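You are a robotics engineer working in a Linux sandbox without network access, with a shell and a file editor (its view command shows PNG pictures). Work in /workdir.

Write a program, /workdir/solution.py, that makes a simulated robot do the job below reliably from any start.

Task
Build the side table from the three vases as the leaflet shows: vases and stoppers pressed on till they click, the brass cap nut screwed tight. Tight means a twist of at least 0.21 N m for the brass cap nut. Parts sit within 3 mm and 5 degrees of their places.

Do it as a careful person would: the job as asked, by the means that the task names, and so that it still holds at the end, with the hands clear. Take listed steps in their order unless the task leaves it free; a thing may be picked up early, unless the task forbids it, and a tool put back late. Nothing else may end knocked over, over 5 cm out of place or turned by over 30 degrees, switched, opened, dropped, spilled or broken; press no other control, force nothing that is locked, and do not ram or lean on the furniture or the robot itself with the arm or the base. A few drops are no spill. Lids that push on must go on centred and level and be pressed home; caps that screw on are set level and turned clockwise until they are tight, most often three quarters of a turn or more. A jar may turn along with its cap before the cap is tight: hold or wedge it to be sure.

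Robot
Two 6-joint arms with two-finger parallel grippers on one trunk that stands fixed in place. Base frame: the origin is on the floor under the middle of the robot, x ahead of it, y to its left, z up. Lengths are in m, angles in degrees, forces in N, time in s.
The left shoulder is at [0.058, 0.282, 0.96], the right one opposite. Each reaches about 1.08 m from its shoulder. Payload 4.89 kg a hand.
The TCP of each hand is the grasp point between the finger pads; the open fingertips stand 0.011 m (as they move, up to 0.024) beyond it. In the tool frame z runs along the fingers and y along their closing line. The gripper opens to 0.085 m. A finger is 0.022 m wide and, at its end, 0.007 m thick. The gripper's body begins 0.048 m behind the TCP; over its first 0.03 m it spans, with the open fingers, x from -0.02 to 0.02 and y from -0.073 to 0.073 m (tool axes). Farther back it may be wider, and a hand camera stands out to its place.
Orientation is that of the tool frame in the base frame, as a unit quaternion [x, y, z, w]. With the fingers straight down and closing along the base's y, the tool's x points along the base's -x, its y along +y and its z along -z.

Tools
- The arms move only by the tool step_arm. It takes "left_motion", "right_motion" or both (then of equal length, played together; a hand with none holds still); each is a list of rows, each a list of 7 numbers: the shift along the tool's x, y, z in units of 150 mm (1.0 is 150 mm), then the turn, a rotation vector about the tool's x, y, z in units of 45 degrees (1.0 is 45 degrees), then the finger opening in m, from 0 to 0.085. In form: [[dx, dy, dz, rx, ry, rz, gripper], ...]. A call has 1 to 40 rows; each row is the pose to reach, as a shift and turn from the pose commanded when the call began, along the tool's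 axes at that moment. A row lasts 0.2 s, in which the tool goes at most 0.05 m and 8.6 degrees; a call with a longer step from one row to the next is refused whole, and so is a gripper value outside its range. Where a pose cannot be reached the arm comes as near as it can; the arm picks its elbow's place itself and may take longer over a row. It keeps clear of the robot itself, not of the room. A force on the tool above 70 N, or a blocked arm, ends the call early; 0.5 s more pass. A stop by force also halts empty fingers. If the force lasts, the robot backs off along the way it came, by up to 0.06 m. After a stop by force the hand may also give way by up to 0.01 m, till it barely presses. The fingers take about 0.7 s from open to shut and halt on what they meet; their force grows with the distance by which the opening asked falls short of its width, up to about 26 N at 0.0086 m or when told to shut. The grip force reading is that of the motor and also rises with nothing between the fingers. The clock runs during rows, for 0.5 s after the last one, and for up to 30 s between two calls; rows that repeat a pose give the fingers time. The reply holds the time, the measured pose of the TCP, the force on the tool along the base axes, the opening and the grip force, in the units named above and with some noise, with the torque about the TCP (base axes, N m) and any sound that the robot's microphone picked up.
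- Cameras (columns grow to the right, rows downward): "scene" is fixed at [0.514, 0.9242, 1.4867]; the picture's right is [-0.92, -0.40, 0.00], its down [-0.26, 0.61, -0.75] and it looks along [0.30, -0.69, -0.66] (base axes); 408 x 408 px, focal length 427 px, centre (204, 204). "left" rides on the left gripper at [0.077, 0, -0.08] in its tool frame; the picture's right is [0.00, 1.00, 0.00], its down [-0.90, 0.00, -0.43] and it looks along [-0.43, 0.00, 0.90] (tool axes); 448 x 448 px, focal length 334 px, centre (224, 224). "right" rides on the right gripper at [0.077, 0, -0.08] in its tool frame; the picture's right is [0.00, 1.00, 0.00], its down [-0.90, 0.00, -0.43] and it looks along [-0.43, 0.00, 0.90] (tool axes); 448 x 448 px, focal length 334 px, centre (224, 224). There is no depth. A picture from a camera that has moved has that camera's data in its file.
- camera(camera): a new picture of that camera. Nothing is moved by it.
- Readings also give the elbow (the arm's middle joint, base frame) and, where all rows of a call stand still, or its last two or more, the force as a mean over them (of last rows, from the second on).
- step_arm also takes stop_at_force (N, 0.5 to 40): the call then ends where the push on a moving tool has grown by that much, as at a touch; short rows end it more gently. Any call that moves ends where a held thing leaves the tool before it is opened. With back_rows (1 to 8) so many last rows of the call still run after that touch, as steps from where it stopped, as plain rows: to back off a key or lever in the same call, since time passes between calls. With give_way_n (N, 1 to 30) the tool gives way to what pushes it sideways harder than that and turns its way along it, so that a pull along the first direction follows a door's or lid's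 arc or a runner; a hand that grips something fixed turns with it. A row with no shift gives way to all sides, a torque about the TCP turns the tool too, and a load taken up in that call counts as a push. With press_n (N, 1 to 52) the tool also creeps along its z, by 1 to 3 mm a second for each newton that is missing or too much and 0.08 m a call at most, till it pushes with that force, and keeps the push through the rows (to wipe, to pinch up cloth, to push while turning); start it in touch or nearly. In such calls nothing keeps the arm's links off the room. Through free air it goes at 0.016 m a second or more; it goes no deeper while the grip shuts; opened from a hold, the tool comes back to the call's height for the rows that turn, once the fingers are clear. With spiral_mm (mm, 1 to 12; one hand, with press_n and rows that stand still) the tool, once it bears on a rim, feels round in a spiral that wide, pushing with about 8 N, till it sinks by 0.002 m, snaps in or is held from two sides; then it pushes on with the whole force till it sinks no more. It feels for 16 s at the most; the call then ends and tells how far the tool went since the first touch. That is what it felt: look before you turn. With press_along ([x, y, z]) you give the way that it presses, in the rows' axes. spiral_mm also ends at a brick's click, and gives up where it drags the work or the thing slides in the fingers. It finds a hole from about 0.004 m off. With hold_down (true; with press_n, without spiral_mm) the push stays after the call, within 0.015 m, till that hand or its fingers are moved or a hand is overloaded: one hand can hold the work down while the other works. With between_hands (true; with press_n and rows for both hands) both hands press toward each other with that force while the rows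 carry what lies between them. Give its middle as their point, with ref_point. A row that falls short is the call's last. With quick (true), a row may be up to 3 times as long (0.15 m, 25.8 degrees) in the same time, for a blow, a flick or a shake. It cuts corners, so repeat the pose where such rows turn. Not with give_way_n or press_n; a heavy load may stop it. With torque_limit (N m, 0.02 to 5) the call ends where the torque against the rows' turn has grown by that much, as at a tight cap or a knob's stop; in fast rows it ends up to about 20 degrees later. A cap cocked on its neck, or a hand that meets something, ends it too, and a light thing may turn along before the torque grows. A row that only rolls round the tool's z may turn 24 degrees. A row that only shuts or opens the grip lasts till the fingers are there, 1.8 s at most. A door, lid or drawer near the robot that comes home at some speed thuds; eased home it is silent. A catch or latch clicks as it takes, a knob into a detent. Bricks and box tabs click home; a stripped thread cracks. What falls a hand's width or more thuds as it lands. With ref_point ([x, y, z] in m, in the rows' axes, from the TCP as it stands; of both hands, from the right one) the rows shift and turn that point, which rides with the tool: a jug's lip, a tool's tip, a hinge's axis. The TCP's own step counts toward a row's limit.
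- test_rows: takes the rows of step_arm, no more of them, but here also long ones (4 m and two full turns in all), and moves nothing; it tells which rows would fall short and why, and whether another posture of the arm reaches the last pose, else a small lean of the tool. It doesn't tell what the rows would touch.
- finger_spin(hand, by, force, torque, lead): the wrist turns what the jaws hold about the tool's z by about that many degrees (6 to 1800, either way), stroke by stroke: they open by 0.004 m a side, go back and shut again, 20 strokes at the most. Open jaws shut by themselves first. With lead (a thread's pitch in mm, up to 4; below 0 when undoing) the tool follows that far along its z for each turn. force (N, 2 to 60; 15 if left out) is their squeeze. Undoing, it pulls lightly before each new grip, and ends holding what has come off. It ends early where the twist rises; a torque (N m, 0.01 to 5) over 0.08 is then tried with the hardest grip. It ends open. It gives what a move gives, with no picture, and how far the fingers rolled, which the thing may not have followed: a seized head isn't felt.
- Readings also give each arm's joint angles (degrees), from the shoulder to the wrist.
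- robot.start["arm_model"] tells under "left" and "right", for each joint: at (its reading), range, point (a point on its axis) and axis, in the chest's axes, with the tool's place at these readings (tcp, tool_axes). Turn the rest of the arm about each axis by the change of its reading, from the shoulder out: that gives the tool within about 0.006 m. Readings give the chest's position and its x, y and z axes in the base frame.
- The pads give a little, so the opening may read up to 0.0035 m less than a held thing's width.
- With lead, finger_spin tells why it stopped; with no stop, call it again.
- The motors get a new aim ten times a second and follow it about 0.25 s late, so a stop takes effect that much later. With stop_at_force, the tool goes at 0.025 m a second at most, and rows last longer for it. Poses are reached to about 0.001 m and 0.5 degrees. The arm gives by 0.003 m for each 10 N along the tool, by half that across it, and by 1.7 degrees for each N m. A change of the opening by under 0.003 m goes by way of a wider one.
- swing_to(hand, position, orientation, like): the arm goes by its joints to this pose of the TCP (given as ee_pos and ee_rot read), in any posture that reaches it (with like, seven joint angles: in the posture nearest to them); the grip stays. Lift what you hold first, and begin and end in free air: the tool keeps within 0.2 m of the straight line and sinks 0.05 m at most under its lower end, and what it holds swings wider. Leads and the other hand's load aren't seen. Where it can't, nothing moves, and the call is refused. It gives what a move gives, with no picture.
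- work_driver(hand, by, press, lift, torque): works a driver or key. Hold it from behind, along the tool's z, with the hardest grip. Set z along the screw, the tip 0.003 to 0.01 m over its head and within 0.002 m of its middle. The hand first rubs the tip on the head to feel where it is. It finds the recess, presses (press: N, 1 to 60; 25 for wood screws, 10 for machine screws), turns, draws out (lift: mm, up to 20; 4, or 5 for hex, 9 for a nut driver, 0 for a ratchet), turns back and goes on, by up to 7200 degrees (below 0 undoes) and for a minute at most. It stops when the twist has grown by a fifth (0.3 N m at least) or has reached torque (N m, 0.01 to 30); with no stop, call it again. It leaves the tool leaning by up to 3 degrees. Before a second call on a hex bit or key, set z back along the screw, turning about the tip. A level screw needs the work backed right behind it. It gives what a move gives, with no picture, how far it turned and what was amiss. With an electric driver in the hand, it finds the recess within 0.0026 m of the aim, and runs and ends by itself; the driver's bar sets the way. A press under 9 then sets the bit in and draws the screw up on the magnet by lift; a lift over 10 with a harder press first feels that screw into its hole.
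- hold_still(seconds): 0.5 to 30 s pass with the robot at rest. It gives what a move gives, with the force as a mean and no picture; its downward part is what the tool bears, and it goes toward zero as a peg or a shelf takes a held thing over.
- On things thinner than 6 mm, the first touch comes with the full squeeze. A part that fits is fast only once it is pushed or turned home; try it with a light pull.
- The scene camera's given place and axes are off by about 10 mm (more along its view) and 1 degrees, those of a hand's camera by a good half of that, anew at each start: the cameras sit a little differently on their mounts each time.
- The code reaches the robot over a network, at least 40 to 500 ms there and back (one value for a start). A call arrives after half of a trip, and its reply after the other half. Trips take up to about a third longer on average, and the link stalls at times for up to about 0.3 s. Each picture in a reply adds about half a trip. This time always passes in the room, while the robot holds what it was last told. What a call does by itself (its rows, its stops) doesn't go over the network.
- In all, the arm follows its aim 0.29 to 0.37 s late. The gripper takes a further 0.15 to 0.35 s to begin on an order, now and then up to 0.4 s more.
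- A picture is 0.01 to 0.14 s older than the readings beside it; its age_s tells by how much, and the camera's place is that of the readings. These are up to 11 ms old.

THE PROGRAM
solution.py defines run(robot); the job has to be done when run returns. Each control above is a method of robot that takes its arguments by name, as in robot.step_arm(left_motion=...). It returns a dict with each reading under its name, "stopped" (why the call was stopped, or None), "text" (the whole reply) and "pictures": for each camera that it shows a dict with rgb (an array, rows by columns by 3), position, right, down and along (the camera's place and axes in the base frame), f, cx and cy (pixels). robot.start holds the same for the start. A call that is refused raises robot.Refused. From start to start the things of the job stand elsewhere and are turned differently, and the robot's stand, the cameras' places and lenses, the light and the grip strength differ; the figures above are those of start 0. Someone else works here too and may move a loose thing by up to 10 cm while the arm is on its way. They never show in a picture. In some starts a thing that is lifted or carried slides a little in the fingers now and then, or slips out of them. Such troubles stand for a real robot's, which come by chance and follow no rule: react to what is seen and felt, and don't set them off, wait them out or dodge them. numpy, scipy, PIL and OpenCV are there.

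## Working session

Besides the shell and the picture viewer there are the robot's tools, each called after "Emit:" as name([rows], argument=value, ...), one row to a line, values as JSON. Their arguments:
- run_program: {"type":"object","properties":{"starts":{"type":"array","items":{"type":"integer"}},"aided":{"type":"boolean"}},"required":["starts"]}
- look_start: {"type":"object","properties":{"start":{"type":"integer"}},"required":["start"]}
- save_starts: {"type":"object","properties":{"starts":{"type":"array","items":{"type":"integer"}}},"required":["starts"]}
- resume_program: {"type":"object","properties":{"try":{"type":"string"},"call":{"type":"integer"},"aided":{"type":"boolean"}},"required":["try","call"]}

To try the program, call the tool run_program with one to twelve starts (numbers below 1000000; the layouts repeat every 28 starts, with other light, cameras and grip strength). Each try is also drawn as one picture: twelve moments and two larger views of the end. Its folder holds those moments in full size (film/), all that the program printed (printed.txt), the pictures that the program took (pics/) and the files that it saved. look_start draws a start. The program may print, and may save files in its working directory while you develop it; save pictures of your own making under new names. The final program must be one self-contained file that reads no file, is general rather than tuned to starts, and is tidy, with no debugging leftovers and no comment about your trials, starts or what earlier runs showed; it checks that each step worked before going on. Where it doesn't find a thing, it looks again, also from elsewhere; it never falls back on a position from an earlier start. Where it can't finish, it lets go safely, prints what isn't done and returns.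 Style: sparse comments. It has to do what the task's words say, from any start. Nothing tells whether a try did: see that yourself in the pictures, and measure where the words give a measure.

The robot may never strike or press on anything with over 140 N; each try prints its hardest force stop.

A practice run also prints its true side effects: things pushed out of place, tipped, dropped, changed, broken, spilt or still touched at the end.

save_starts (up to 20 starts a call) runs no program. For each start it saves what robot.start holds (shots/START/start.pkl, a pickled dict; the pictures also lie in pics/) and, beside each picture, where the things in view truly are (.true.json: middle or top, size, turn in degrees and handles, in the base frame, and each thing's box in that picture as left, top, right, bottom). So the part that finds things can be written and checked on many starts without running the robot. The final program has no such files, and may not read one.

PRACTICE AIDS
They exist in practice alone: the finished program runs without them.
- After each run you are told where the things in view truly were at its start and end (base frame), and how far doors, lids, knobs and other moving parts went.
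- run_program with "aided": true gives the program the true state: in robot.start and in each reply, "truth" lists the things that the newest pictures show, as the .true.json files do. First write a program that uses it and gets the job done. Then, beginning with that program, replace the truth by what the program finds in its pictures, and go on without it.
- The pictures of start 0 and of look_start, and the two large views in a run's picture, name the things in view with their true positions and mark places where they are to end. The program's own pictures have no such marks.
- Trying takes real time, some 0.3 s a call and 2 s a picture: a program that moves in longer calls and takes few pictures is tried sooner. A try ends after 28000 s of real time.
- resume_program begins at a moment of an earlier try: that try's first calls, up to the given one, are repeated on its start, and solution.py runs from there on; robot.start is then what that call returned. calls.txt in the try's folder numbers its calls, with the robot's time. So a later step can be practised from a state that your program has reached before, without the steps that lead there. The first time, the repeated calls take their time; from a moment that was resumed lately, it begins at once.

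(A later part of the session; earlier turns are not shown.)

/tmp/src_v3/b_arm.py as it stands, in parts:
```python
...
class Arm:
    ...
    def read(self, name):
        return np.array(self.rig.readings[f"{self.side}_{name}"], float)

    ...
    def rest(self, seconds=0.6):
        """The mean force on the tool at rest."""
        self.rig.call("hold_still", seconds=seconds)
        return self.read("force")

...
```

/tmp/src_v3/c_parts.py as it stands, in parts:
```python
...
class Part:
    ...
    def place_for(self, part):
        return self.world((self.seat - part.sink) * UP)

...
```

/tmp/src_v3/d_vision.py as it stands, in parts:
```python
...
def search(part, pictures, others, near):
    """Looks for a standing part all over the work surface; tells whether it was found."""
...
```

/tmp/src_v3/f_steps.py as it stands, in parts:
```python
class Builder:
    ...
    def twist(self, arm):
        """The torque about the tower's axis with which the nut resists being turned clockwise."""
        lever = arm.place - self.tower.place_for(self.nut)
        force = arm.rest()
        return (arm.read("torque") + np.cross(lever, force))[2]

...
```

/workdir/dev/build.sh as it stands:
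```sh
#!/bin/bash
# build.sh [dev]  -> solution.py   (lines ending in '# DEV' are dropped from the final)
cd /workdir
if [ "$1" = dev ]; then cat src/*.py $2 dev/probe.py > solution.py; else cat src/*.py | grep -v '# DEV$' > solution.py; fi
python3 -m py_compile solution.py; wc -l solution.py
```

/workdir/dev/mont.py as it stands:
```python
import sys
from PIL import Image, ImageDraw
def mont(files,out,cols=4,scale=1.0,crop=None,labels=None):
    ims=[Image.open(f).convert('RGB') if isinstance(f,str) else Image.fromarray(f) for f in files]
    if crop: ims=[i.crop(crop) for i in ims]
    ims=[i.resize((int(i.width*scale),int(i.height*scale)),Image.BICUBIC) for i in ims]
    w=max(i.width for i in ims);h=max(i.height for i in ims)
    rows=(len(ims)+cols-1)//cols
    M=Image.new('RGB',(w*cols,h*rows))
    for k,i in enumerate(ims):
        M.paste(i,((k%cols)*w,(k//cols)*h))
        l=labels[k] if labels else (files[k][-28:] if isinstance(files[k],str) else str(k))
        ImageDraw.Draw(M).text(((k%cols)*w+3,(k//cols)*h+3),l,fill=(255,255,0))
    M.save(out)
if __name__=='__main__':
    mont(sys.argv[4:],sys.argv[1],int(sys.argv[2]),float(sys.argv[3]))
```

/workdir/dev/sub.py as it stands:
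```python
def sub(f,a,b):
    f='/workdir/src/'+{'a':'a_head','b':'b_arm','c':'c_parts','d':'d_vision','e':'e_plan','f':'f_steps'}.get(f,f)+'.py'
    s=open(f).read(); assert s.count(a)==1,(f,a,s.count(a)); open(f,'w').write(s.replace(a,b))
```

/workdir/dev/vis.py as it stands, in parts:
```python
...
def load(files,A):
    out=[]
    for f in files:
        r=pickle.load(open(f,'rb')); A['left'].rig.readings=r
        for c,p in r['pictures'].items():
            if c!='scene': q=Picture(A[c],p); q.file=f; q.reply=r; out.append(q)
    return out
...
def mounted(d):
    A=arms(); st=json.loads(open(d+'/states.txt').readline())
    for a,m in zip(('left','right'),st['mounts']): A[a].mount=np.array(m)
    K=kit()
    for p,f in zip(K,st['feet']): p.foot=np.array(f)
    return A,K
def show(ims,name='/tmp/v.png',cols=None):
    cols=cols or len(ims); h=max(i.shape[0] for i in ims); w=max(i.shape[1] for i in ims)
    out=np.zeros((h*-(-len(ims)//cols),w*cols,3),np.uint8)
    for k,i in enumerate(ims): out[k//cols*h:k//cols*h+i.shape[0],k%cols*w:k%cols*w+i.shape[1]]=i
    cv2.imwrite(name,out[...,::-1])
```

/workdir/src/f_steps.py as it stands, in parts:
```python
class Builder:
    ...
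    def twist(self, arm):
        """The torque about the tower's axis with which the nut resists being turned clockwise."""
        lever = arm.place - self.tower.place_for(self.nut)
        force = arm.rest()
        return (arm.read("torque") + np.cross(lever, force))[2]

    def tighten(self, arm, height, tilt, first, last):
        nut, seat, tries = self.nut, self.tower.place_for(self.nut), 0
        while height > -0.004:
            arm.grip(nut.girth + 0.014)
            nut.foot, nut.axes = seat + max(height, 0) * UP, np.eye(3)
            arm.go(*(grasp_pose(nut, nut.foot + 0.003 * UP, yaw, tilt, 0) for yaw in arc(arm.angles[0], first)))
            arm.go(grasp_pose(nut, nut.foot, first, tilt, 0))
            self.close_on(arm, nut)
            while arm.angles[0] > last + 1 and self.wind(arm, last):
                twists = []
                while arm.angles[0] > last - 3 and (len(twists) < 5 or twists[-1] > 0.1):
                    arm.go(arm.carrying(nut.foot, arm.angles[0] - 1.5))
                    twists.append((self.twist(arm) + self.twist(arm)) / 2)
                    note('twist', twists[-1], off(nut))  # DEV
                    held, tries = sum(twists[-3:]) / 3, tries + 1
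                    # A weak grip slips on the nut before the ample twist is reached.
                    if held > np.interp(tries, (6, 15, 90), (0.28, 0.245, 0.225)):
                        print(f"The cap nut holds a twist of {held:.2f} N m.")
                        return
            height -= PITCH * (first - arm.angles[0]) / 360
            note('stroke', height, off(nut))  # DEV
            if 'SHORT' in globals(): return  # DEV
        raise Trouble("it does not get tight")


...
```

```bash
cd /workdir && cat dev/sub.py dev/short.py && python3 - <<'E'
exec(open('dev/sub.py').read())
sub('f','''        lever = arm.place - self.tower.place_for(self.nut)
        force = arm.rest()
        return (arm.read("torque") + np.cross(lever, force))[2]
''','''        lever = arm.place - self.tower.place_for(self.nut)
        return (arm.read("torque") + np.cross(lever, arm.read("force")))[2]
''')
sub('f','''                    twists.append((self.twist(arm) + self.twist(arm)) / 2)
''','''                    twists.append(self.twist(arm))
''')
sub('f','''(6, 15, 90), (0.28, 0.245, 0.225)''','''(10, 30, 90, 300), (0.34, 0.3, 0.27, 0.24)''')
E
dev/build.sh dev
```

```text
def sub(f,a,b):
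    f='/workdir/src/'+{'a':'a_head','b':'b_arm','c':'c_parts','d':'d_vision','e':'e_plan','f':'f_steps'}.get(f,f)+'.py'
    s=open(f).read(); assert s.count(a)==1,(f,a,s.count(a)); open(f,'w').write(s.replace(a,b))
SHORT = 1
1488 solution.py
```

Emit:
run_program(starts=[10,21,208,211,212,213,214,215,216,217,218,219], aided=true)

```text
start 10: the program ran to its end; ended at 883 s after 429 calls; force stops 0; side effects: none; picture: runs/032_start10/film.png
truly, at the start (base frame, m): round table base middle [0.755, 0.122, 0.763], turned -76.0 degrees; oak table top middle [0.75, 0.4, 0.796], turned -90.0 degrees; white vase middle [0.857, -0.1, 0.806], turned 93.0 degrees; white stopper middle [0.743, -0.16, 0.762], turned -102.0 degrees; teal vase middle [0.882, -0.245, 0.799], turned -2.0 degrees; teal stopper middle [0.779, -0.262, 0.762], turned -105.0 degrees; yellow vase middle [0.735, -0.065, 0.792], turned -90.0 degrees; yellow stopper middle [0.651, -0.137, 0.764], turned -4.0 degrees; brass cap nut middle [0.648, -0.222, 0.748], turned 25.0 degrees
truly, at the end (base frame, m): round table base middle [0.756, 0.122, 0.763], turned -76.0 degrees; oak table top middle [0.756, 0.121, 1.163], turned -112.0 degrees; white vase middle [0.756, 0.122, 0.834], turned 105.0 degrees; white stopper middle [0.756, 0.122, 0.908], turned -138.0 degrees; teal vase middle [0.756, 0.122, 0.971], turned 20.0 degrees; teal stopper middle [0.756, 0.122, 1.037], turned -53.0 degrees; yellow vase middle [0.756, 0.122, 1.094], turned -77.0 degrees; yellow stopper middle [0.756, 0.122, 1.155], turned 16.0 degrees; brass cap nut middle [0.756, 0.122, 1.178], turned 8.0 degrees
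teal vase: it slipped out of the fingers
teal stopper: it slipped out of the fingers
cap nut: it slipped out of the fingers
The cap nut holds a twist of 0.49 N m.
The side table is built.

start 21: the program ran to its end; ended at 1020 s after 508 calls; force stops 0; side effects: none; picture: runs/032_start21/film.png
truly, at the start (base frame, m): round table base middle [0.823, 0.123, 0.763], turned -90.0 degrees; oak table top middle [0.75, 0.4, 0.796], turned -90.0 degrees; white vase middle [0.899, -0.091, 0.806], turned -85.0 degrees; white stopper middle [0.639, -0.236, 0.762], turned 76.0 degrees; teal vase middle [0.919, -0.227, 0.799], turned -77.0 degrees; teal stopper middle [0.715, -0.126, 0.762], turned -133.0 degrees; yellow vase middle [0.648, 0.027, 0.792], turned -96.0 degrees; yellow stopper middle [0.724, -0.208, 0.764], turned -83.0 degrees; brass cap nut middle [0.618, -0.065, 0.748], turned -26.0 degrees
truly, at the end (base frame, m): round table base middle [0.823, 0.123, 0.763], turned -90.0 degrees; oak table top middle [0.824, 0.124, 1.163], turned -112.0 degrees; yellow vase middle [0.823, 0.123, 1.094], turned -84.0 degrees; yellow stopper middle [0.823, 0.123, 1.155], turned -61.0 degrees; brass cap nut middle [0.823, 0.123, 1.178], turned -45.0 degrees
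teal vase: it slipped out of the fingers
yellow vase: it slipped out of the fingers
The cap nut holds a twist of 0.28 N m.
The side table is built.

start 208: the program ran to its end; ended at 850 s after 476 calls; force stops 0; side effects: none; picture: runs/032_start208/film.png
truly, at the start (base frame, m): round table base middle [0.746, 0.114, 0.763], turned -82.0 degrees; oak table top middle [0.75, 0.4, 0.796], turned -90.0 degrees; white vase middle [1.006, -0.096, 0.806], turned 159.0 degrees; white stopper middle [0.615, -0.275, 0.762], turned -151.0 degrees; teal vase middle [0.878, -0.252, 0.799], turned -106.0 degrees; teal stopper middle [0.718, -0.201, 0.762], turned 81.0 degrees; yellow vase middle [0.717, -0.089, 0.792], turned -174.0 degrees; yellow stopper middle [0.621, -0.154, 0.764], turned 8.0 degrees; brass cap nut middle [0.629, -0.055, 0.748], turned -147.0 degrees
truly, at the end (base frame, m): round table base middle [0.746, 0.113, 0.763], turned -82.0 degrees; oak table top middle [0.746, 0.114, 1.163], turned -115.0 degrees; white vase middle [0.746, 0.113, 0.834], turned 176.0 degrees; white stopper middle [0.746, 0.113, 0.908], turned -118.0 degrees; teal vase middle [0.746, 0.113, 0.971], turned -80.0 degrees; teal stopper middle [0.746, 0.113, 1.037], turned 102.0 degrees; yellow vase middle [0.746, 0.113, 1.094], turned -160.0 degrees; yellow stopper middle [0.746, 0.113, 1.155], turned 29.0 degrees; brass cap nut middle [0.746, 0.113, 1.178], turned -170.0 degrees
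The cap nut holds a twist of 0.27 N m.
The side table is built.

start 211: the program ran to its end; ended at 860 s after 438 calls; force stops 0; side effects: none; picture: runs/032_start211/film.png
truly, at the start (base frame, m): round table base middle [0.795, 0.131, 0.763], turned -95.0 degrees; oak table top middle [0.75, 0.4, 0.796], turned -90.0 degrees; white vase middle [0.945, -0.09, 0.806], turned -7.0 degrees; white stopper middle [0.629, -0.062, 0.762], turned -99.0 degrees; teal vase middle [0.827, -0.248, 0.799], turned -58.0 degrees; teal stopper middle [0.7, -0.162, 0.762], turned -167.0 degrees; yellow vase middle [0.724, -0.062, 0.792], turned -87.0 degrees; yellow stopper middle [0.818, -0.109, 0.764], turned -77.0 degrees; brass cap nut middle [0.62, -0.235, 0.748], turned -106.0 degrees; leaflet middle [1.012, 0.26, 0.887], turned -88.0 degrees
truly, at the end (base frame, m): round table base middle [0.794, 0.132, 0.763], turned -95.0 degrees; oak table top middle [0.794, 0.133, 1.163], turned -112.0 degrees; white vase middle [0.794, 0.132, 0.834], turned 5.0 degrees; white stopper middle [0.794, 0.132, 0.908], turned -93.0 degrees; teal vase middle [0.794, 0.132, 0.971], turned -31.0 degrees; yellow stopper middle [0.794, 0.132, 1.155], turned -62.0 degrees; brass cap nut middle [0.794, 0.132, 1.178], turned -110.0 degrees
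teal vase: it slipped out of the fingers
The cap nut holds a twist of 0.29 N m.
The side table is built.

start 212: the program ran to its end; ended at 760 s after 352 calls; force stops 0; side effects: none; picture: runs/032_start212/film.png
truly, at the start (base frame, m): round table base middle [0.783, 0.283, 0.763], turned -94.0 degrees; oak table top middle [0.8, 0.55, 0.796], turned -90.0 degrees; white vase middle [0.913, 0.095, 0.806], turned -95.0 degrees; white stopper middle [0.785, 0.101, 0.762], turned -179.0 degrees; teal vase middle [0.963, -0.089, 0.799], turned -89.0 degrees; teal stopper middle [0.848, -0.078, 0.762], turned 28.0 degrees; yellow vase middle [0.673, -0.098, 0.792], turned 175.0 degrees; yellow stopper middle [0.763, -0.019, 0.764], turned 177.0 degrees; brass cap nut middle [0.67, 0.093, 0.748], turned -68.0 degrees; leaflet middle [1.019, 0.429, 0.887], turned -86.0 degrees
truly, at the end (base frame, m): round table base middle [0.783, 0.283, 0.763], turned -94.0 degrees; oak table top middle [0.783, 0.283, 1.163], turned -100.0 degrees; white vase middle [0.783, 0.283, 0.834], turned -82.0 degrees; white stopper middle [0.783, 0.283, 0.908], turned -166.0 degrees; teal vase middle [0.783, 0.283, 0.971], turned -65.0 degrees; teal stopper middle [0.783, 0.283, 1.037], turned 52.0 degrees; yellow vase middle [0.783, 0.283, 1.094], turned -155.0 degrees; yellow stopper middle [0.783, 0.283, 1.155], turned -161.0 degrees; brass cap nut middle [0.783, 0.283, 1.178], turned -87.0 degrees
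The cap nut holds a twist of 0.37 N m.
The side table is built.

start 213: the program ran to its end; ended at 909 s after 430 calls; force stops 0; side effects: none; picture: runs/032_start213/film.png
truly, at the start (base frame, m): round table base middle [0.777, 0.187, 0.763], turned -83.0 degrees; oak table top middle [0.75, 0.45, 0.796], turned -90.0 degrees; white vase middle [0.927, -0.024, 0.806], turned -68.0 degrees; white stopper middle [0.741, -0.113, 0.762], turned -78.0 degrees; teal vase middle [0.853, -0.178, 0.799], turned 174.0 degrees; teal stopper middle [0.746, -0.212, 0.762], turned -82.0 degrees; yellow vase middle [0.785, -0.007, 0.792], turned -84.0 degrees; yellow stopper middle [0.648, -0.082, 0.764], turned 44.0 degrees; brass cap nut middle [0.648, -0.203, 0.748], turned 38.0 degrees; leaflet middle [0.999, 0.409, 0.887], turned -86.0 degrees
truly, at the end (base frame, m): oak table top middle [0.779, 0.186, 1.163], turned -108.0 degrees; yellow stopper middle [0.779, 0.187, 1.155], turned 69.0 degrees; brass cap nut middle [0.779, 0.187, 1.178], turned 31.0 degrees
yellow vase: it slipped out of the fingers
yellow stopper: it is not where it was
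The cap nut holds a twist of 0.34 N m.
The side table is built.

start 214: the program ran to its end; ended at 924 s after 465 calls; force stops 0; side effects: none; picture: runs/032_start214/film.png
truly, at the start (base frame, m): round table base middle [0.891, 0.197, 0.763], turned -91.0 degrees; oak table top middle [0.85, 0.45, 0.796], turned -90.0 degrees; white vase middle [1.017, -0.027, 0.806], turned -71.0 degrees; white stopper middle [0.733, 0.007, 0.762], turned 78.0 degrees; teal vase middle [0.915, -0.211, 0.799], turned -72.0 degrees; teal stopper middle [0.815, -0.096, 0.762], turned -164.0 degrees; yellow vase middle [0.854, 0.007, 0.792], turned -20.0 degrees; yellow stopper middle [0.776, -0.208, 0.764], turned 166.0 degrees; brass cap nut middle [0.699, -0.224, 0.748], turned 30.0 degrees
truly, at the end (base frame, m): round table base middle [0.89, 0.197, 0.763], turned -92.0 degrees; oak table top middle [0.891, 0.198, 1.163], turned -107.0 degrees; white vase middle [0.89, 0.197, 0.834], turned -59.0 degrees; white stopper middle [0.89, 0.197, 0.908], turned 94.0 degrees; teal vase middle [0.89, 0.197, 0.971], turned -49.0 degrees; teal stopper middle [0.89, 0.197, 1.037], turned -150.0 degrees; yellow vase middle [0.89, 0.197, 1.094], turned -8.0 degrees; yellow stopper middle [0.891, 0.197, 1.155], turned -172.0 degrees; brass cap nut middle [0.891, 0.197, 1.178], turned 23.0 degrees
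The cap nut holds a twist of 0.29 N m.
The side table is built.

start 215: the program ran to its end; ended at 748 s after 347 calls; force stops 0; side effects: none; picture: runs/032_start215/film.png
truly, at the start (base frame, m): round table base middle [0.824, 0.237, 0.763], turned -85.0 degrees; oak table top middle [0.75, 0.5, 0.796], turned -90.0 degrees; white vase middle [0.915, 0.029, 0.806], turned -75.0 degrees; white stopper middle [0.641, 0.023, 0.762], turned -93.0 degrees; teal vase middle [0.907, -0.126, 0.799], turned 177.0 degrees; teal stopper middle [0.716, -0.126, 0.762], turned -59.0 degrees; yellow vase middle [0.756, 0.044, 0.792], turned -60.0 degrees; yellow stopper middle [0.636, -0.131, 0.764], turned -165.0 degrees; brass cap nut middle [0.629, 0.221, 0.748], turned -83.0 degrees
truly, at the end (base frame, m): round table base middle [0.824, 0.237, 0.763], turned -85.0 degrees; oak table top middle [0.824, 0.238, 1.163], turned -104.0 degrees; white vase middle [0.824, 0.237, 0.834], turned -62.0 degrees; white stopper middle [0.824, 0.237, 0.908], turned -74.0 degrees; teal vase middle [0.824, 0.237, 0.971], turned -162.0 degrees; teal stopper middle [0.824, 0.237, 1.037], turned -34.0 degrees; yellow vase middle [0.824, 0.237, 1.094], turned -45.0 degrees; yellow stopper middle [0.824, 0.237, 1.155], turned -135.0 degrees; brass cap nut middle [0.824, 0.237, 1.178], turned -117.0 degrees
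The cap nut holds a twist of 0.34 N m.
The side table is built.

start 216: the program ran to its end; ended at 619 s after 273 calls; force stops 0; side effects: vt stopper2 on the floor; picture: runs/032_start216/film.png
truly, at the start (base frame, m): round table base middle [0.738, 0.186, 0.763], turned -80.0 degrees; oak table top middle [0.75, 0.45, 0.796], turned -90.0 degrees; white vase middle [0.985, -0.021, 0.806], turned -92.0 degrees; white stopper middle [0.854, -0.02, 0.762], turned 42.0 degrees; teal vase middle [0.824, -0.168, 0.799], turned -65.0 degrees; teal stopper middle [0.685, -0.186, 0.762], turned 108.0 degrees; yellow vase middle [0.723, -0.011, 0.792], turned -84.0 degrees; yellow stopper middle [0.622, 0.002, 0.764], turned -24.0 degrees; brass cap nut middle [0.602, -0.12, 0.748], turned 10.0 degrees
truly, at the end (base frame, m): round table base middle [0.738, 0.186, 0.763], turned -80.0 degrees; oak table top middle [0.75, 0.45, 0.796], turned -90.0 degrees; white vase middle [0.738, 0.186, 0.834], turned -75.0 degrees; white stopper middle [0.738, 0.186, 0.908], turned 62.0 degrees; teal vase middle [0.738, 0.186, 0.971], turned -58.0 degrees; teal stopper middle [0.258, -0.643, 0.019], turned -18.0 degrees; yellow vase middle [0.723, -0.011, 0.792], turned -84.0 degrees; yellow stopper middle [0.622, 0.002, 0.764], turned -24.0 degrees; brass cap nut middle [0.602, -0.12, 0.748], turned 10.0 degrees
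teal vase: it slipped out of the fingers
teal stopper: the teal stopper is nowhere to be seen
teal stopper: the teal stopper is nowhere to be seen
teal stopper: the teal stopper is nowhere to be seen
teal stopper: the teal stopper is nowhere to be seen
teal stopper: the teal stopper is nowhere to be seen
teal stopper: the teal stopper is nowhere to be seen
Stopped: gave up on the teal stopper. Not fitted: teal stopper, yellow vase, yellow stopper, oak top, cap nut.

start 217: the program ran to its end; ended at 889 s after 417 calls; force stops 0; side effects: none; picture: runs/032_start217/film.png
truly, at the start (base frame, m): round table base middle [0.823, 0.123, 0.763], turned -90.0 degrees; oak table top middle [0.75, 0.4, 0.796], turned -90.0 degrees; white vase middle [0.899, -0.091, 0.806], turned -85.0 degrees; white stopper middle [0.639, -0.236, 0.762], turned 76.0 degrees; teal vase middle [0.919, -0.227, 0.799], turned -77.0 degrees; teal stopper middle [0.715, -0.126, 0.762], turned -133.0 degrees; yellow vase middle [0.648, 0.027, 0.792], turned -96.0 degrees; yellow stopper middle [0.724, -0.208, 0.764], turned -83.0 degrees; brass cap nut middle [0.618, -0.065, 0.748], turned -26.0 degrees
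truly, at the end (base frame, m): round table base middle [0.824, 0.123, 0.763], turned -90.0 degrees; oak table top middle [0.825, 0.123, 1.163], turned -111.0 degrees; white vase middle [0.824, 0.123, 0.834], turned -70.0 degrees; white stopper middle [0.824, 0.123, 0.908], turned 127.0 degrees; teal vase middle [0.824, 0.123, 0.971], turned -54.0 degrees; teal stopper middle [0.824, 0.123, 1.037], turned -112.0 degrees; yellow vase middle [0.824, 0.123, 1.094], turned -86.0 degrees; yellow stopper middle [0.824, 0.123, 1.155], turned -61.0 degrees; brass cap nut middle [0.824, 0.123, 1.178], turned -47.0 degrees
white stopper: it does not go on
The cap nut holds a twist of 0.46 N m.
The side table is built.

start 218: the program ran to its end; ended at 1039 s after 425 calls; force stops 0; side effects: none; picture: runs/032_start218/film.png
truly, at the start (base frame, m): round table base middle [0.742, 0.225, 0.763], turned -84.0 degrees; oak table top middle [0.75, 0.5, 0.796], turned -90.0 degrees; white vase middle [0.967, 0.065, 0.806], turned -114.0 degrees; white stopper middle [0.723, -0.072, 0.762], turned -87.0 degrees; teal vase middle [0.924, -0.118, 0.799], turned 93.0 degrees; teal stopper middle [0.798, -0.114, 0.762], turned -93.0 degrees; yellow vase middle [0.738, 0.034, 0.792], turned 156.0 degrees; yellow stopper middle [0.672, -0.158, 0.764], turned 142.0 degrees; brass cap nut middle [0.621, 0.041, 0.748], turned 6.0 degrees; leaflet middle [0.99, 0.386, 0.887], turned -100.0 degrees
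truly, at the end (base frame, m): round table base middle [0.741, 0.225, 0.763], turned -84.0 degrees; oak table top middle [0.741, 0.226, 1.163], turned -105.0 degrees; white vase middle [0.741, 0.225, 0.834], turned -100.0 degrees; yellow stopper middle [0.741, 0.226, 1.155], turned 168.0 degrees; brass cap nut middle [0.741, 0.226, 1.178], turned -12.0 degrees
white stopper: it slipped out of the fingers
teal stopper: it is not where it was
The cap nut holds a twist of 0.34 N m.
The side table is built.

start 219: the program ran to its end; ended at 853 s after 353 calls; force stops 0; side effects: none; picture: runs/032_start219/film.png
truly, at the start (base frame, m): round table base middle [0.75, 0.135, 0.763], turned -96.0 degrees; oak table top middle [0.75, 0.4, 0.796], turned -90.0 degrees; white vase middle [0.908, -0.069, 0.806], turned -72.0 degrees; white stopper middle [0.64, -0.156, 0.762], turned -120.0 degrees; teal vase middle [0.905, -0.227, 0.799], turned 112.0 degrees; teal stopper middle [0.636, -0.25, 0.762], turned -82.0 degrees; yellow vase middle [0.752, -0.051, 0.792], turned -78.0 degrees; yellow stopper middle [0.736, -0.263, 0.764], turned 67.0 degrees; brass cap nut middle [0.639, -0.045, 0.748], turned -27.0 degrees; leaflet middle [0.984, 0.246, 0.887], turned -87.0 degrees
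truly, at the end (base frame, m): round table base middle [0.75, 0.134, 0.763], turned -96.0 degrees; oak table top middle [0.749, 0.134, 1.163], turned -113.0 degrees; white vase middle [0.75, 0.134, 0.834], turned -57.0 degrees; yellow vase middle [0.75, 0.134, 1.094], turned -66.0 degrees; yellow stopper middle [0.75, 0.134, 1.155], turned 91.0 degrees; brass cap nut middle [0.75, 0.134, 1.178], turned -47.0 degrees
The cap nut holds a twist of 0.34 N m.
The side table is built.
```

```bash
cd /workdir; cat > dev/slips.py <<'E'
import re,sys,glob
for d in sorted(glob.glob('/workdir/runs/'+sys.argv[1]+'*')):
    L=open(d+'/log.txt').read().split('\n')
    for i,l in enumerate(L):
        if 'TROUBLE it slipped' in l:
            print('==',d[-7:])
            calls=[x for x in L[max(0,i-12):i] if re.match(r'\d',x) and 'camera' not in x][-3:]
            for x in calls:
                m=re.match(r"(\d+) ([\d.]+) \w+ \{'\w+': (\d+).*?\} (\[.*?\]) F (\[.*?\]) T .*? w ([-\d.e]+) (.{0,18})(.*)",x)
                if m: print('  ',*m.groups()[:7], re.findall('thud|crack|snap',x))
            for x in L[i+1:]:
                if re.search('# (found|rolling|righting|TROUBLE|on tower)',x): print('  ',re.sub(r'\s+',' ',x)[:110])
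                if '# plan' in x or 'TROUBLE' in x: break
E
python3 dev/slips.py 032
```

```text
== start10
   103 224.2 6 [0.8769, -0.2482, 0.8608] [0.7, 0.1, 1.0] 0.0761   []
   105 226.8 2 [0.8767, -0.248, 0.861] [-0.4, 0.2, 0.3] 0.0491   []
   106 229.2 5 [0.8766, -0.2475, 0.8914] [1.2, 0.4, -0.1] 0.0 stopped in row 5 ( []
    # found teal vase 0 ('err', [-0.0, 0.1, -0.2], 0, -6.0)
== start10
   154 309.8 6 [0.7742, -0.2645, 0.7694] [0.9, -0.7, -0.1] 0.0779   []
   156 312.4 2 [0.7741, -0.2644, 0.7695] [-1.3, 0.6, 0.1] 0.0514   []
   157 314.9 5 [0.7735, -0.2638, 0.7987] [0.3, 0.5, 0.6] 0.0096 stopped in row 5 ( []
    # found teal stopper 0 ('err', [0.4, 0.0, 0.5], 0, -81.0)
== start10
   299 563.5 2 [0.6436, -0.2191, 0.77] [0.2, -0.4, 0.1] 0.0575   []
   301 565.4 2 [0.6437, -0.219, 0.77] [0.1, -0.1, 0.3] 0.0317   []
   302 567.6 5 [0.6441, -0.2199, 0.8001] [-0.5, -0.3, -0.1] 0.0 stopped in row 5 ( []
    # found cap nut 0 ('err', [-0.0, -0.2, 0.0], 0, 23.0)
== start21
   106 228.7 6 [0.9141, -0.2307, 0.8607] [-0.3, -0.4, 0.3] 0.0759   []
   108 231.6 2 [0.914, -0.2305, 0.8609] [0.1, 0.8, 0.1] 0.0488   []
   109 233.7 5 [0.9154, -0.2311, 0.8907] [-0.1, 0.3, 0.2] 0.0 stopped in row 5 ( []
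    # found teal vase 0 ('err', [0.5, -0.2, -0.2], 0, -79.0)
== start21
   188 374.4 2 [0.6428, 0.0312, 0.8454] [0.3, 0.1, 0.8] 0.0438   []
   189 376.2 5 [0.6419, 0.0312, 0.8764] [-0.6, -0.2, -1.9] 0.0438   []
   190 378.4 13 [0.6745, 0.1111, 1.016] [0.6, 0.4, -1.2] 0.0 stopped in row 8 ( []
    # found yellow vase 0 ('err', [0.8, -0.2, -0.4], 0, -94.0)
== tart211
   102 216.6 2 [0.8224, -0.2436, 0.8607] [0.3, 0.4, -1.2] 0.0752   []
   104 218.8 2 [0.8224, -0.2434, 0.8609] [0.0, 0.5, 2.2] 0.0483   []
   105 221.3 5 [0.824, -0.2437, 0.8893] [0.4, -0.2, -0.6] 0.0002 stopped in row 5 ( []
    # found teal vase 0 ('err', [-0.7, 0.4, -0.2], 0, -52.0)
== tart213
   168 339.4 6 [0.7825, -0.004, 0.8461] [0.2, 0.4, 0.9] 0.0698   []
   170 341.9 2 [0.7824, -0.004, 0.8463] [0.2, 0.1, 0.0] 0.0428   []
   171 344.5 5 [0.781, -0.0044, 0.8758] [-0.2, 0.3, 0.0] 0.0 stopped in row 5 ( []
    # found yellow vase 0 ('err', [0.6, -0.1, -0.4], 0, -81.0)
== tart216
   105 225.2 2 [0.8191, -0.1713, 0.8601] [-0.5, 0.7, 0.0] 0.0493   []
   106 226.9 5 [0.8203, -0.1719, 0.8904] [0.9, -0.7, -3.7] 0.0493   []
   107 230.0 16 [0.7487, -0.0723, 1.0323] [-0.1, 0.1, -0.7] 0.0 stopped in row 11  ['thud']
    # found teal vase 103 ('err', [24.4, -0.3, -4.7], 80, -87.0)
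    # found teal stopper 0 ('err', [-0.2, 0.2, 0.5], 0, 105.0)
    # rolling teal vase 103 2 1.9 left [ 7.7286 35. 0. ]
    # found teal vase 106 ('err', [-0.0, -0.3, -0.0], 106, -107.0)
    # rolling teal vase 106 168 1.8 right [ -8.2035 20. -180. ]
    # found teal vase 0 ('err', [-0.2, 0.1, -0.2], 0, -85.0)
== tart218
   76 207.7 2 [0.7189, -0.0758, 0.7685] [0.3, -0.3, 0.8] 0.057   []
   77 209.7 5 [0.7177, -0.0766, 0.7985] [-0.2, -0.3, -0.8] 0.057   []
   78 212.2 14 [0.7156, -0.068, 0.9188] [-0.2, 0.2, 1.0] 0.0022 stopped in row 7 ( []
    # found white stopper 45 ('err', [-0.3, -0.3, 0.9], 47, -108.0)
    # righting white stopper 45 0 9.4 right [ 98.0564 22.0872 162.4852]
    # found white stopper 0 ('err', [-0.8, -0.2, 0.5], 0, -157.0)
```

View /workdir/runs/032_start216/film.png

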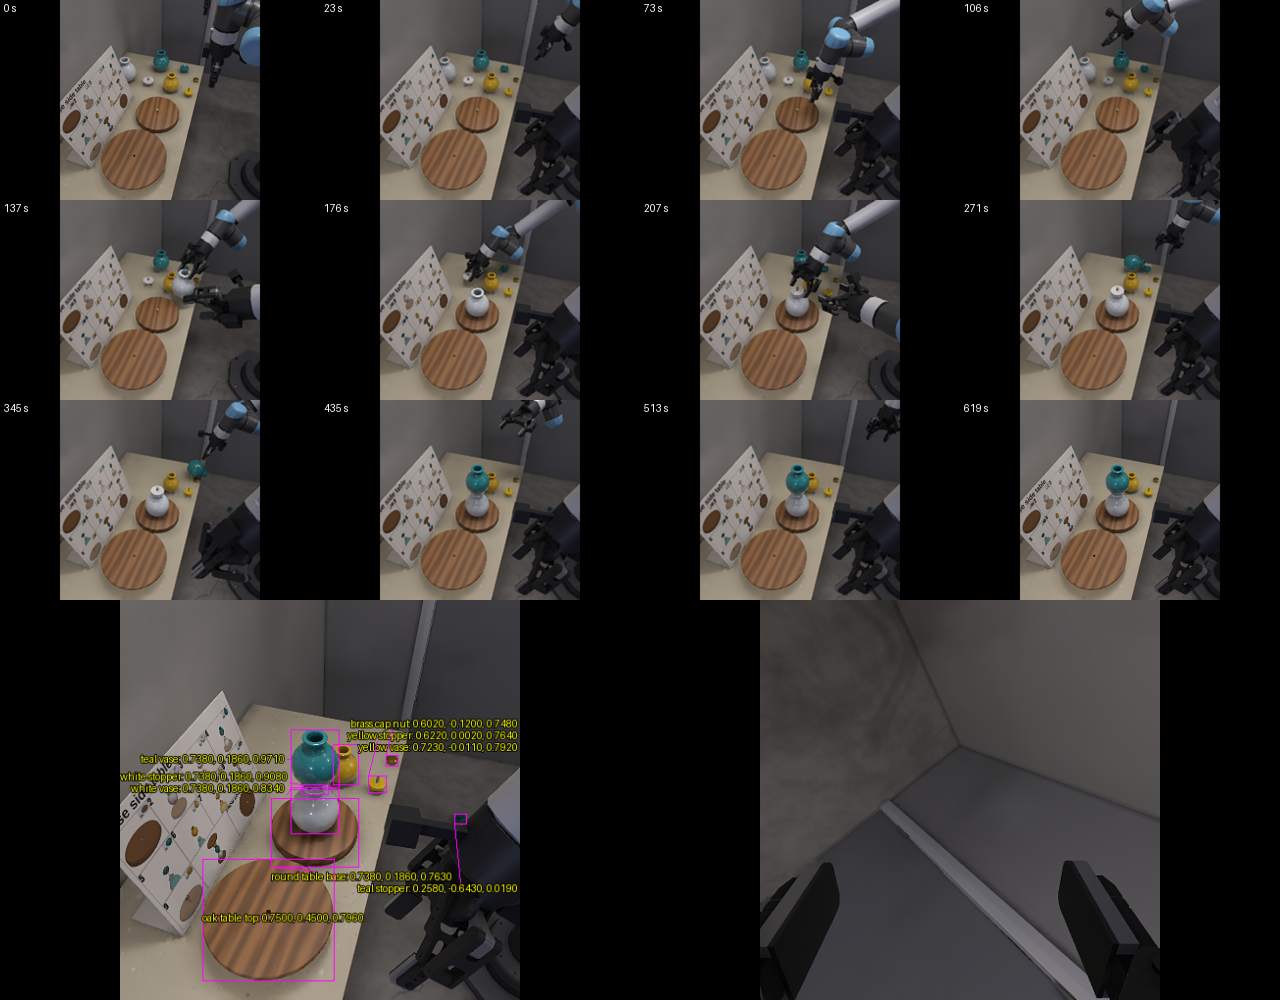

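```bash
cd /workdir && cat dev/vis.py | head -60; awk '/^107 /,/found teal vase 106/' runs/032_start216/log.txt | sed -E 's/T \[[^]]*\]//; s/  */ /g' | cut -c1-140 | grep -v "settle.* 0\.[0-3]" | uniq | head -90
```

```text
import sys,pickle,glob,functools,time,re; sys.path.insert(0,'/workdir/dev')
from layouts import layout
from mont import mont
for _f in sorted(glob.glob('/workdir/src/*.py')): exec(compile(open(_f).read(),_f,'exec'))
np.set_printoptions(suppress=True,precision=2,linewidth=200)
TN={'base':'round table base','oak top':'oak table top','cap nut':'brass cap nut'}
class FakeRig: readings={}
def arms():
    rig=FakeRig(); rig.readings={}; rig.arms=Arm(rig,'left'),Arm(rig,'right'); return dict(zip(('left','right'),rig.arms))
def load(files,A):
    out=[]
    for f in files:
        r=pickle.load(open(f,'rb')); A['left'].rig.readings=r
        for c,p in r['pictures'].items():
            if c!='scene': q=Picture(A[c],p); q.file=f; q.reply=r; out.append(q)
    return out
def true_kit(start):
    T=layout(start%28); K=kit()
    for p in K:
        t=T.get(TN.get(p.name,p.name))
        if t: p.foot=np.r_[t['centre'][:2],p.rest]
    return [p for p in K if p.foot is not None]
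def draw(pic,parts,s=2):
    im=cv2.resize((pic.rgb*255).clip(0,255).astype(np.uint8),None,fx=s,fy=s,interpolation=cv2.INTER_CUBIC)
    for f in pic.fingers: cv2.polylines(im,[cv2.convexHull(((pic.project(f)+.5)*s).astype(np.int32))],True,(0,80,255))
    for p in parts:
        pts,n=pic.outline(p,[o for o in parts if o is not p])
        for u,v in (pic.project(p.world(pts))+.5)*s-.5: im[int(v):int(v)+2,int(u):int(u)+2]=(255,0,0)
    return im
def startof(d): return int(re.search(r'start(\d+)',d).group(1))
def note(*a): pass
def edgeview(q,p,others,s=2,crop=(84,168,364,448)):
    im=cv2.resize((q.rgb*255).clip(0,255).astype(np.uint8),None,fx=s,fy=s,interpolation=cv2.INTER_CUBIC)
    for f in q.fingers: cv2.polylines(im,[cv2.convexHull(((q.project(f)+.5)*s).astype(np.int32))],True,(0,80,255))
    e=Edges(q,p,others,2); hit=e.hits()
    for (u,v),h in zip((q.project(p.world(e.points))+.5)*s-.5,hit): im[int(v):int(v)+2,int(u):int(u)+2]=(0,255,0) if h>.5 else (255,0,0)
    return im[crop[1]*s:crop[3]*s,crop[0]*s:crop[2]*s]
def shots_before(d,pat):
    out=[];last=[]
    for l in open(d+'/log.txt'):
        if ' camera ' in l: last.append('%s/shot%03d.pkl'%(d,int(l.split()[0])))
        if '#' in l and re.search(pat,l): out.append(last[-1])
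    return out
import json
def mounted(d):
    A=arms(); st=json.loads(open(d+'/states.txt').readline())
    for a,m in zip(('left','right'),st['mounts']): A[a].mount=np.array(m)
    K=kit()
    for p,f in zip(K,st['feet']): p.foot=np.array(f)
    return A,K
def show(ims,name='/tmp/v.png',cols=None):
    cols=cols or len(ims); h=max(i.shape[0] for i in ims); w=max(i.shape[1] for i in ims)
    out=np.zeros((h*-(-len(ims)//cols),w*cols,3),np.uint8)
    for k,i in enumerate(ims): out[k//cols*h:k//cols*h+i.shape[0],k%cols*w:k%cols*w+i.shape[1]]=i
    cv2.imwrite(name,out[...,::-1])
107 230.0 step_arm {'right_motion': 16} [0.7487, -0.0723, 1.0323] F [-0.1, 0.1, -0.7] w 0.0 stopped in row 11 (right hand): the held thing l
 # TROUBLE it slipped out of the fingers
108 231.9 step_arm {'right_motion': 2} [0.7492, -0.0731, 1.0331] F [-0.3, -0.1, 0.5] w 0.075 
109 233.4 step_arm {'right_motion': 4} [0.7492, -0.073, 1.0781] F [0.7, -0.2, 0.9] w 0.075 
110 235.3 step_arm {'right_motion': 5} [0.6413, -0.1495, 1.0234] F [0.0, 0.1, -0.4] w 0.0853 
111 235.3 camera {'camera': 'right'} [0.6413, -0.1495, 1.0234] F [0.0, 0.1, -0.4] w 0.0853 {'taken': ''}
112 239.0 step_arm {'right_motion': 14} [0.6516, -0.018, 1.0349] F [-0.1, -0.2, 0.2] w 0.0853 
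113 239.0 camera {'camera': 'right'} [0.6516, -0.018, 1.0349] F [-0.1, -0.2, 0.2] w 0.0853 {'taken': ''}
 # settle teal vase 99 0.58 [ 0.7637 -0.1835 0.785 ]
 # settle teal vase 97 0.58 [ 0.7529 -0.1834 0.785 ]
 # settle teal vase 104 0.51 [ 0.755 -0.1853 0.7853]
 # settle teal vase 106 0.55 [ 0.7541 -0.1844 0.7849]
 # settle teal vase 90 0.61 [ 0.7526 -0.1829 0.7861]
 # settle teal vase 80 0.71 [ 0.7534 -0.1826 0.7867]
114 250.4 step_arm {'right_motion': 6} [0.6729, -0.17, 0.9103] F [0.1, -0.6, -0.2] w 0.0853 
115 250.4 camera {'camera': 'right'} [0.6729, -0.17, 0.9103] F [0.1, -0.6, -0.2] w 0.0853 {'taken': ''}
116 254.0 step_arm {'right_motion': 14} [0.6379, -0.2459, 0.9485] F [0.1, -0.1, 0.5] w 0.0853 
117 254.0 camera {'camera': 'right'} [0.6379, -0.2459, 0.9485] F [0.1, -0.1, 0.5] w 0.0853 {'taken': ''}
 # settle teal vase 97 0.67 [ 0.7631 -0.183 0.7864]
 # settle teal vase 103 0.7 [ 0.7632 -0.1826 0.7859]
 # settle teal vase 102 0.66 [ 0.7627 -0.1842 0.786 ]
 # settle teal vase 75 0.63 [ 0.7529 -0.1827 0.7883]
 # settle teal vase 102 0.69 [ 0.763 -0.1834 0.786 ]
 # settle teal vase 103 0.69 [ 0.763 -0.183 0.786]
 # found teal vase 103 ('err', [24.4, -0.3, -4.7], 80, -87.0)
118 257.6 step_arm {'right_motion': 3} [0.6418, -0.2465, 1.0252] F [0.1, -1.8, 0.0] w 0.0853 
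119 257.6 camera {'camera': 'right'} [0.6418, -0.2465, 1.0252] F [0.1, -1.8, 0.0] w 0.0853 {'taken': ''}
 # review teal vase 0.59 ('err', [24.7, -0.2, -4.7], 80, -87.0)
 # review teal stopper 0.25 ('err', [7.6, 2.3, 0.5], 0, 105.0)
120 259.1 step_arm {'right_motion': 3} [0.5666, -0.2508, 1.0234] F [0.0, -0.1, -0.7] w 0.0853 
121 259.1 camera {'camera': 'right'} [0.5666, -0.2508, 1.0234] F [0.0, -0.1, -0.7] w 0.0853 {'taken': ''}
122 262.8 step_arm {'right_motion': 14} [0.5892, -0.1224, 1.0327] F [-0.9, 0.0, -0.1] w 0.0853 
123 262.8 camera {'camera': 'right'} [0.5892, -0.1224, 1.0327] F [-0.9, 0.0, -0.1] w 0.0853 {'taken': ''}
 # settle teal stopper 0 0.81 [ 0.6708 -0.1858 0.7665]
 # settle teal stopper 4 0.81 [ 0.6705 -0.1857 0.7676]
 # settle teal stopper 4 0.79 [ 0.6704 -0.1859 0.7677]
 # settle teal stopper 3 0.78 [ 0.6705 -0.1856 0.7675]
 # settle teal stopper 1 0.8 [ 0.6705 -0.1857 0.7675]
 # settle teal stopper 6 0.8 [ 0.6705 -0.1857 0.7675]
 # settle teal stopper 6 0.79 [ 0.6705 -0.1858 0.7676]
124 271.1 step_arm {'right_motion': 5} [0.5901, -0.1718, 0.913] F [0.6, -0.2, -0.4] w 0.0853 
125 271.1 camera {'camera': 'right'} [0.5901, -0.1718, 0.913] F [0.6, -0.2, -0.4] w 0.0853 {'taken': ''}
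126 274.5 step_arm {'right_motion': 13} [0.5871, -0.2567, 0.8961] F [0.2, 1.0, -0.7] w 0.0853 
127 274.5 camera {'camera': 'right'} [0.5871, -0.2567, 0.8961] F [0.2, 1.0, -0.7] w 0.0853 {'taken': ''}
 # settle teal stopper 0 0.86 [ 0.6708 -0.1858 0.7665]
 # settle teal stopper 1 0.85 [ 0.6707 -0.1858 0.7669]
 # settle teal stopper 0 0.87 [ 0.6706 -0.1859 0.7669]
 # settle teal stopper 1 0.87 [ 0.6706 -0.1858 0.7669]
 # settle teal stopper 0 0.86 [ 0.6706 -0.1859 0.7669]
 # settle teal stopper 1 0.87 [ 0.6707 -0.1858 0.7669]
 # settle teal stopper 1 0.86 [ 0.6707 -0.1859 0.7669]
 # found teal stopper 0 ('err', [-0.2, 0.2, 0.5], 0, 105.0)
 # review yellow vase 0.87 ('err', [-0.6, 0.4, -0.5], 0, -84.0)
 # review cap nut 1.0 ('err', [0.1, 0.3, 0.0], 0, 10.0)
 # rolling teal vase 103 2 1.9 left [ 7.7286 35. 0. ]
128 281.0 step_arm {'right_motion': 12} [0.52, -0.499, 1.1515] F [-0.7, -0.3, 0.1] w 0.0853 
129 283.1 step_arm {'left_motion': 2} [0.5199, 0.5984, 1.1499] F [0.4, 0.1, 0.6] w 0.0001 
130 286.4 step_arm {'left_motion': 13} [0.6574, 0.2099, 1.0193] F [0.2, 0.0, -0.5] w 0.0001 
131 289.8 step_arm {'left_motion': 13} [0.791, -0.1828, 0.8895] F [-0.4, 0.8, -0.5] w 0.0001 
132 293.5 step_arm {'left_motion': 15, 'stop_at_force': 1.5} [0.7918, -0.1835, 0.8609] F [0.0, 0.7, -0.2] w 0.0001 
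133 296.7 step_arm {'left_motion': 14, 'stop_at_force': 1.5} [0.7928, -0.1807, 0.8432] F [0.7, -0.6, 1.1] w 0.0001 stopped in row 12 (left h
 # touched [ 0.0006 0.0011 -0.0053] ('err', [24.4, -0.3, -4.7], 80, -88.0)
134 301.6 step_arm {'left_motion': 21, 'press_n': 4, 'press_along': [0.5700364311479313, 0.002564784824156195, 0.8216154143167811]} [0.6497,
 # rolled [0.0023 0.0003 0.0007] [ 6.1 0.1 16.6] ('err', [157.4, -6.3, -3.7], 93, -104.0)
135 304.7 step_arm {'left_motion': 12} [0.6479, -0.1875, 0.8837] F [0.4, -0.5, 0.2] w 0.0001 
136 310.0 step_arm {'left_motion': 23} [0.52, 0.5999, 1.1491] F [0.1, 0.7, 0.9] w 0.0001 
137 312.6 step_arm {'right_motion': 9} [0.6427, -0.2476, 1.0229] F [0.7, 0.2, 0.0] w 0.0853 
138 312.6 camera {'camera': 'right'} [0.6427, -0.2476, 1.0229] F [0.7, 0.2, 0.0] w 0.0853 {'taken': ''}
139 316.3 step_arm {'right_motion': 14} [0.6669, -0.1153, 1.0352] F [-0.8, -0.2, 0.4] w 0.0853 
140 316.3 camera {'camera': 'right'} [0.6669, -0.1153, 1.0352] F [-0.8, -0.2, 0.4] w 0.0853 {'taken': ''}
 # settle teal vase 107 0.66 [ 0.6118 -0.1682 0.7851]
 # settle teal vase 107 0.51 [ 0.6112 -0.1669 0.785 ]
 # settle teal vase 88 0.51 [ 0.6115 -0.1672 0.7868]
 # settle teal vase 87 0.47 [ 0.6118 -0.1686 0.7873]
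 # settle teal vase 59 0.49 [ 0.6128 -0.1673 0.7896]
 # settle teal vase 106 0.65 [ 0.6118 -0.1683 0.7851]
141 324.4 step_arm {'right_motion': 6} [0.5343, -0.1606, 0.9106] F [0.4, 0.1, 0.2] w 0.0853 
142 324.4 camera {'camera': 'right'} [0.5343, -0.1606, 0.9106] F [0.4, 0.1, 0.2] w 0.0853 {'taken': ''}
143 327.7 step_arm {'right_motion': 12} [0.5589, -0.2886, 0.9497] F [-0.6, 0.2, -0.1] w 0.0853 
144 327.7 camera {'camera': 'right'} [0.5589, -0.2886, 0.9497] F [-0.6, 0.2, -0.1] w 0.0853 {'taken': ''}
 # settle teal vase 103 0.49 [ 0.6124 -0.1662 0.7852]
 # settle teal vase 92 0.46 [ 0.6122 -0.1669 0.787 ]
 # settle teal vase 105 0.54 [ 0.6222 -0.1705 0.7862]
 # settle teal vase 91 0.45 [ 0.6119 -0.1682 0.7878]
 # settle teal vase 105 0.49 [ 0.6211 -0.1706 0.7867]
 # settle teal vase 106 0.65 [ 0.6119 -0.1678 0.786 ]
 # found teal vase 106 ('err', [-0.0, -0.3, -0.0], 106, -107.0)
```

```bash
cd /workdir && python3 - <<'E'
exec(open('dev/vis.py').read())
d='runs/032_start216'
A,K=mounted(d)
P=load([d+'/shot%d.pkl'%n for n in (111,113,115,117,119,127)],A)
show([(p.rgb*255).astype(np.uint8) for p in P],cols=3)
E
```

```text
(no output)
```

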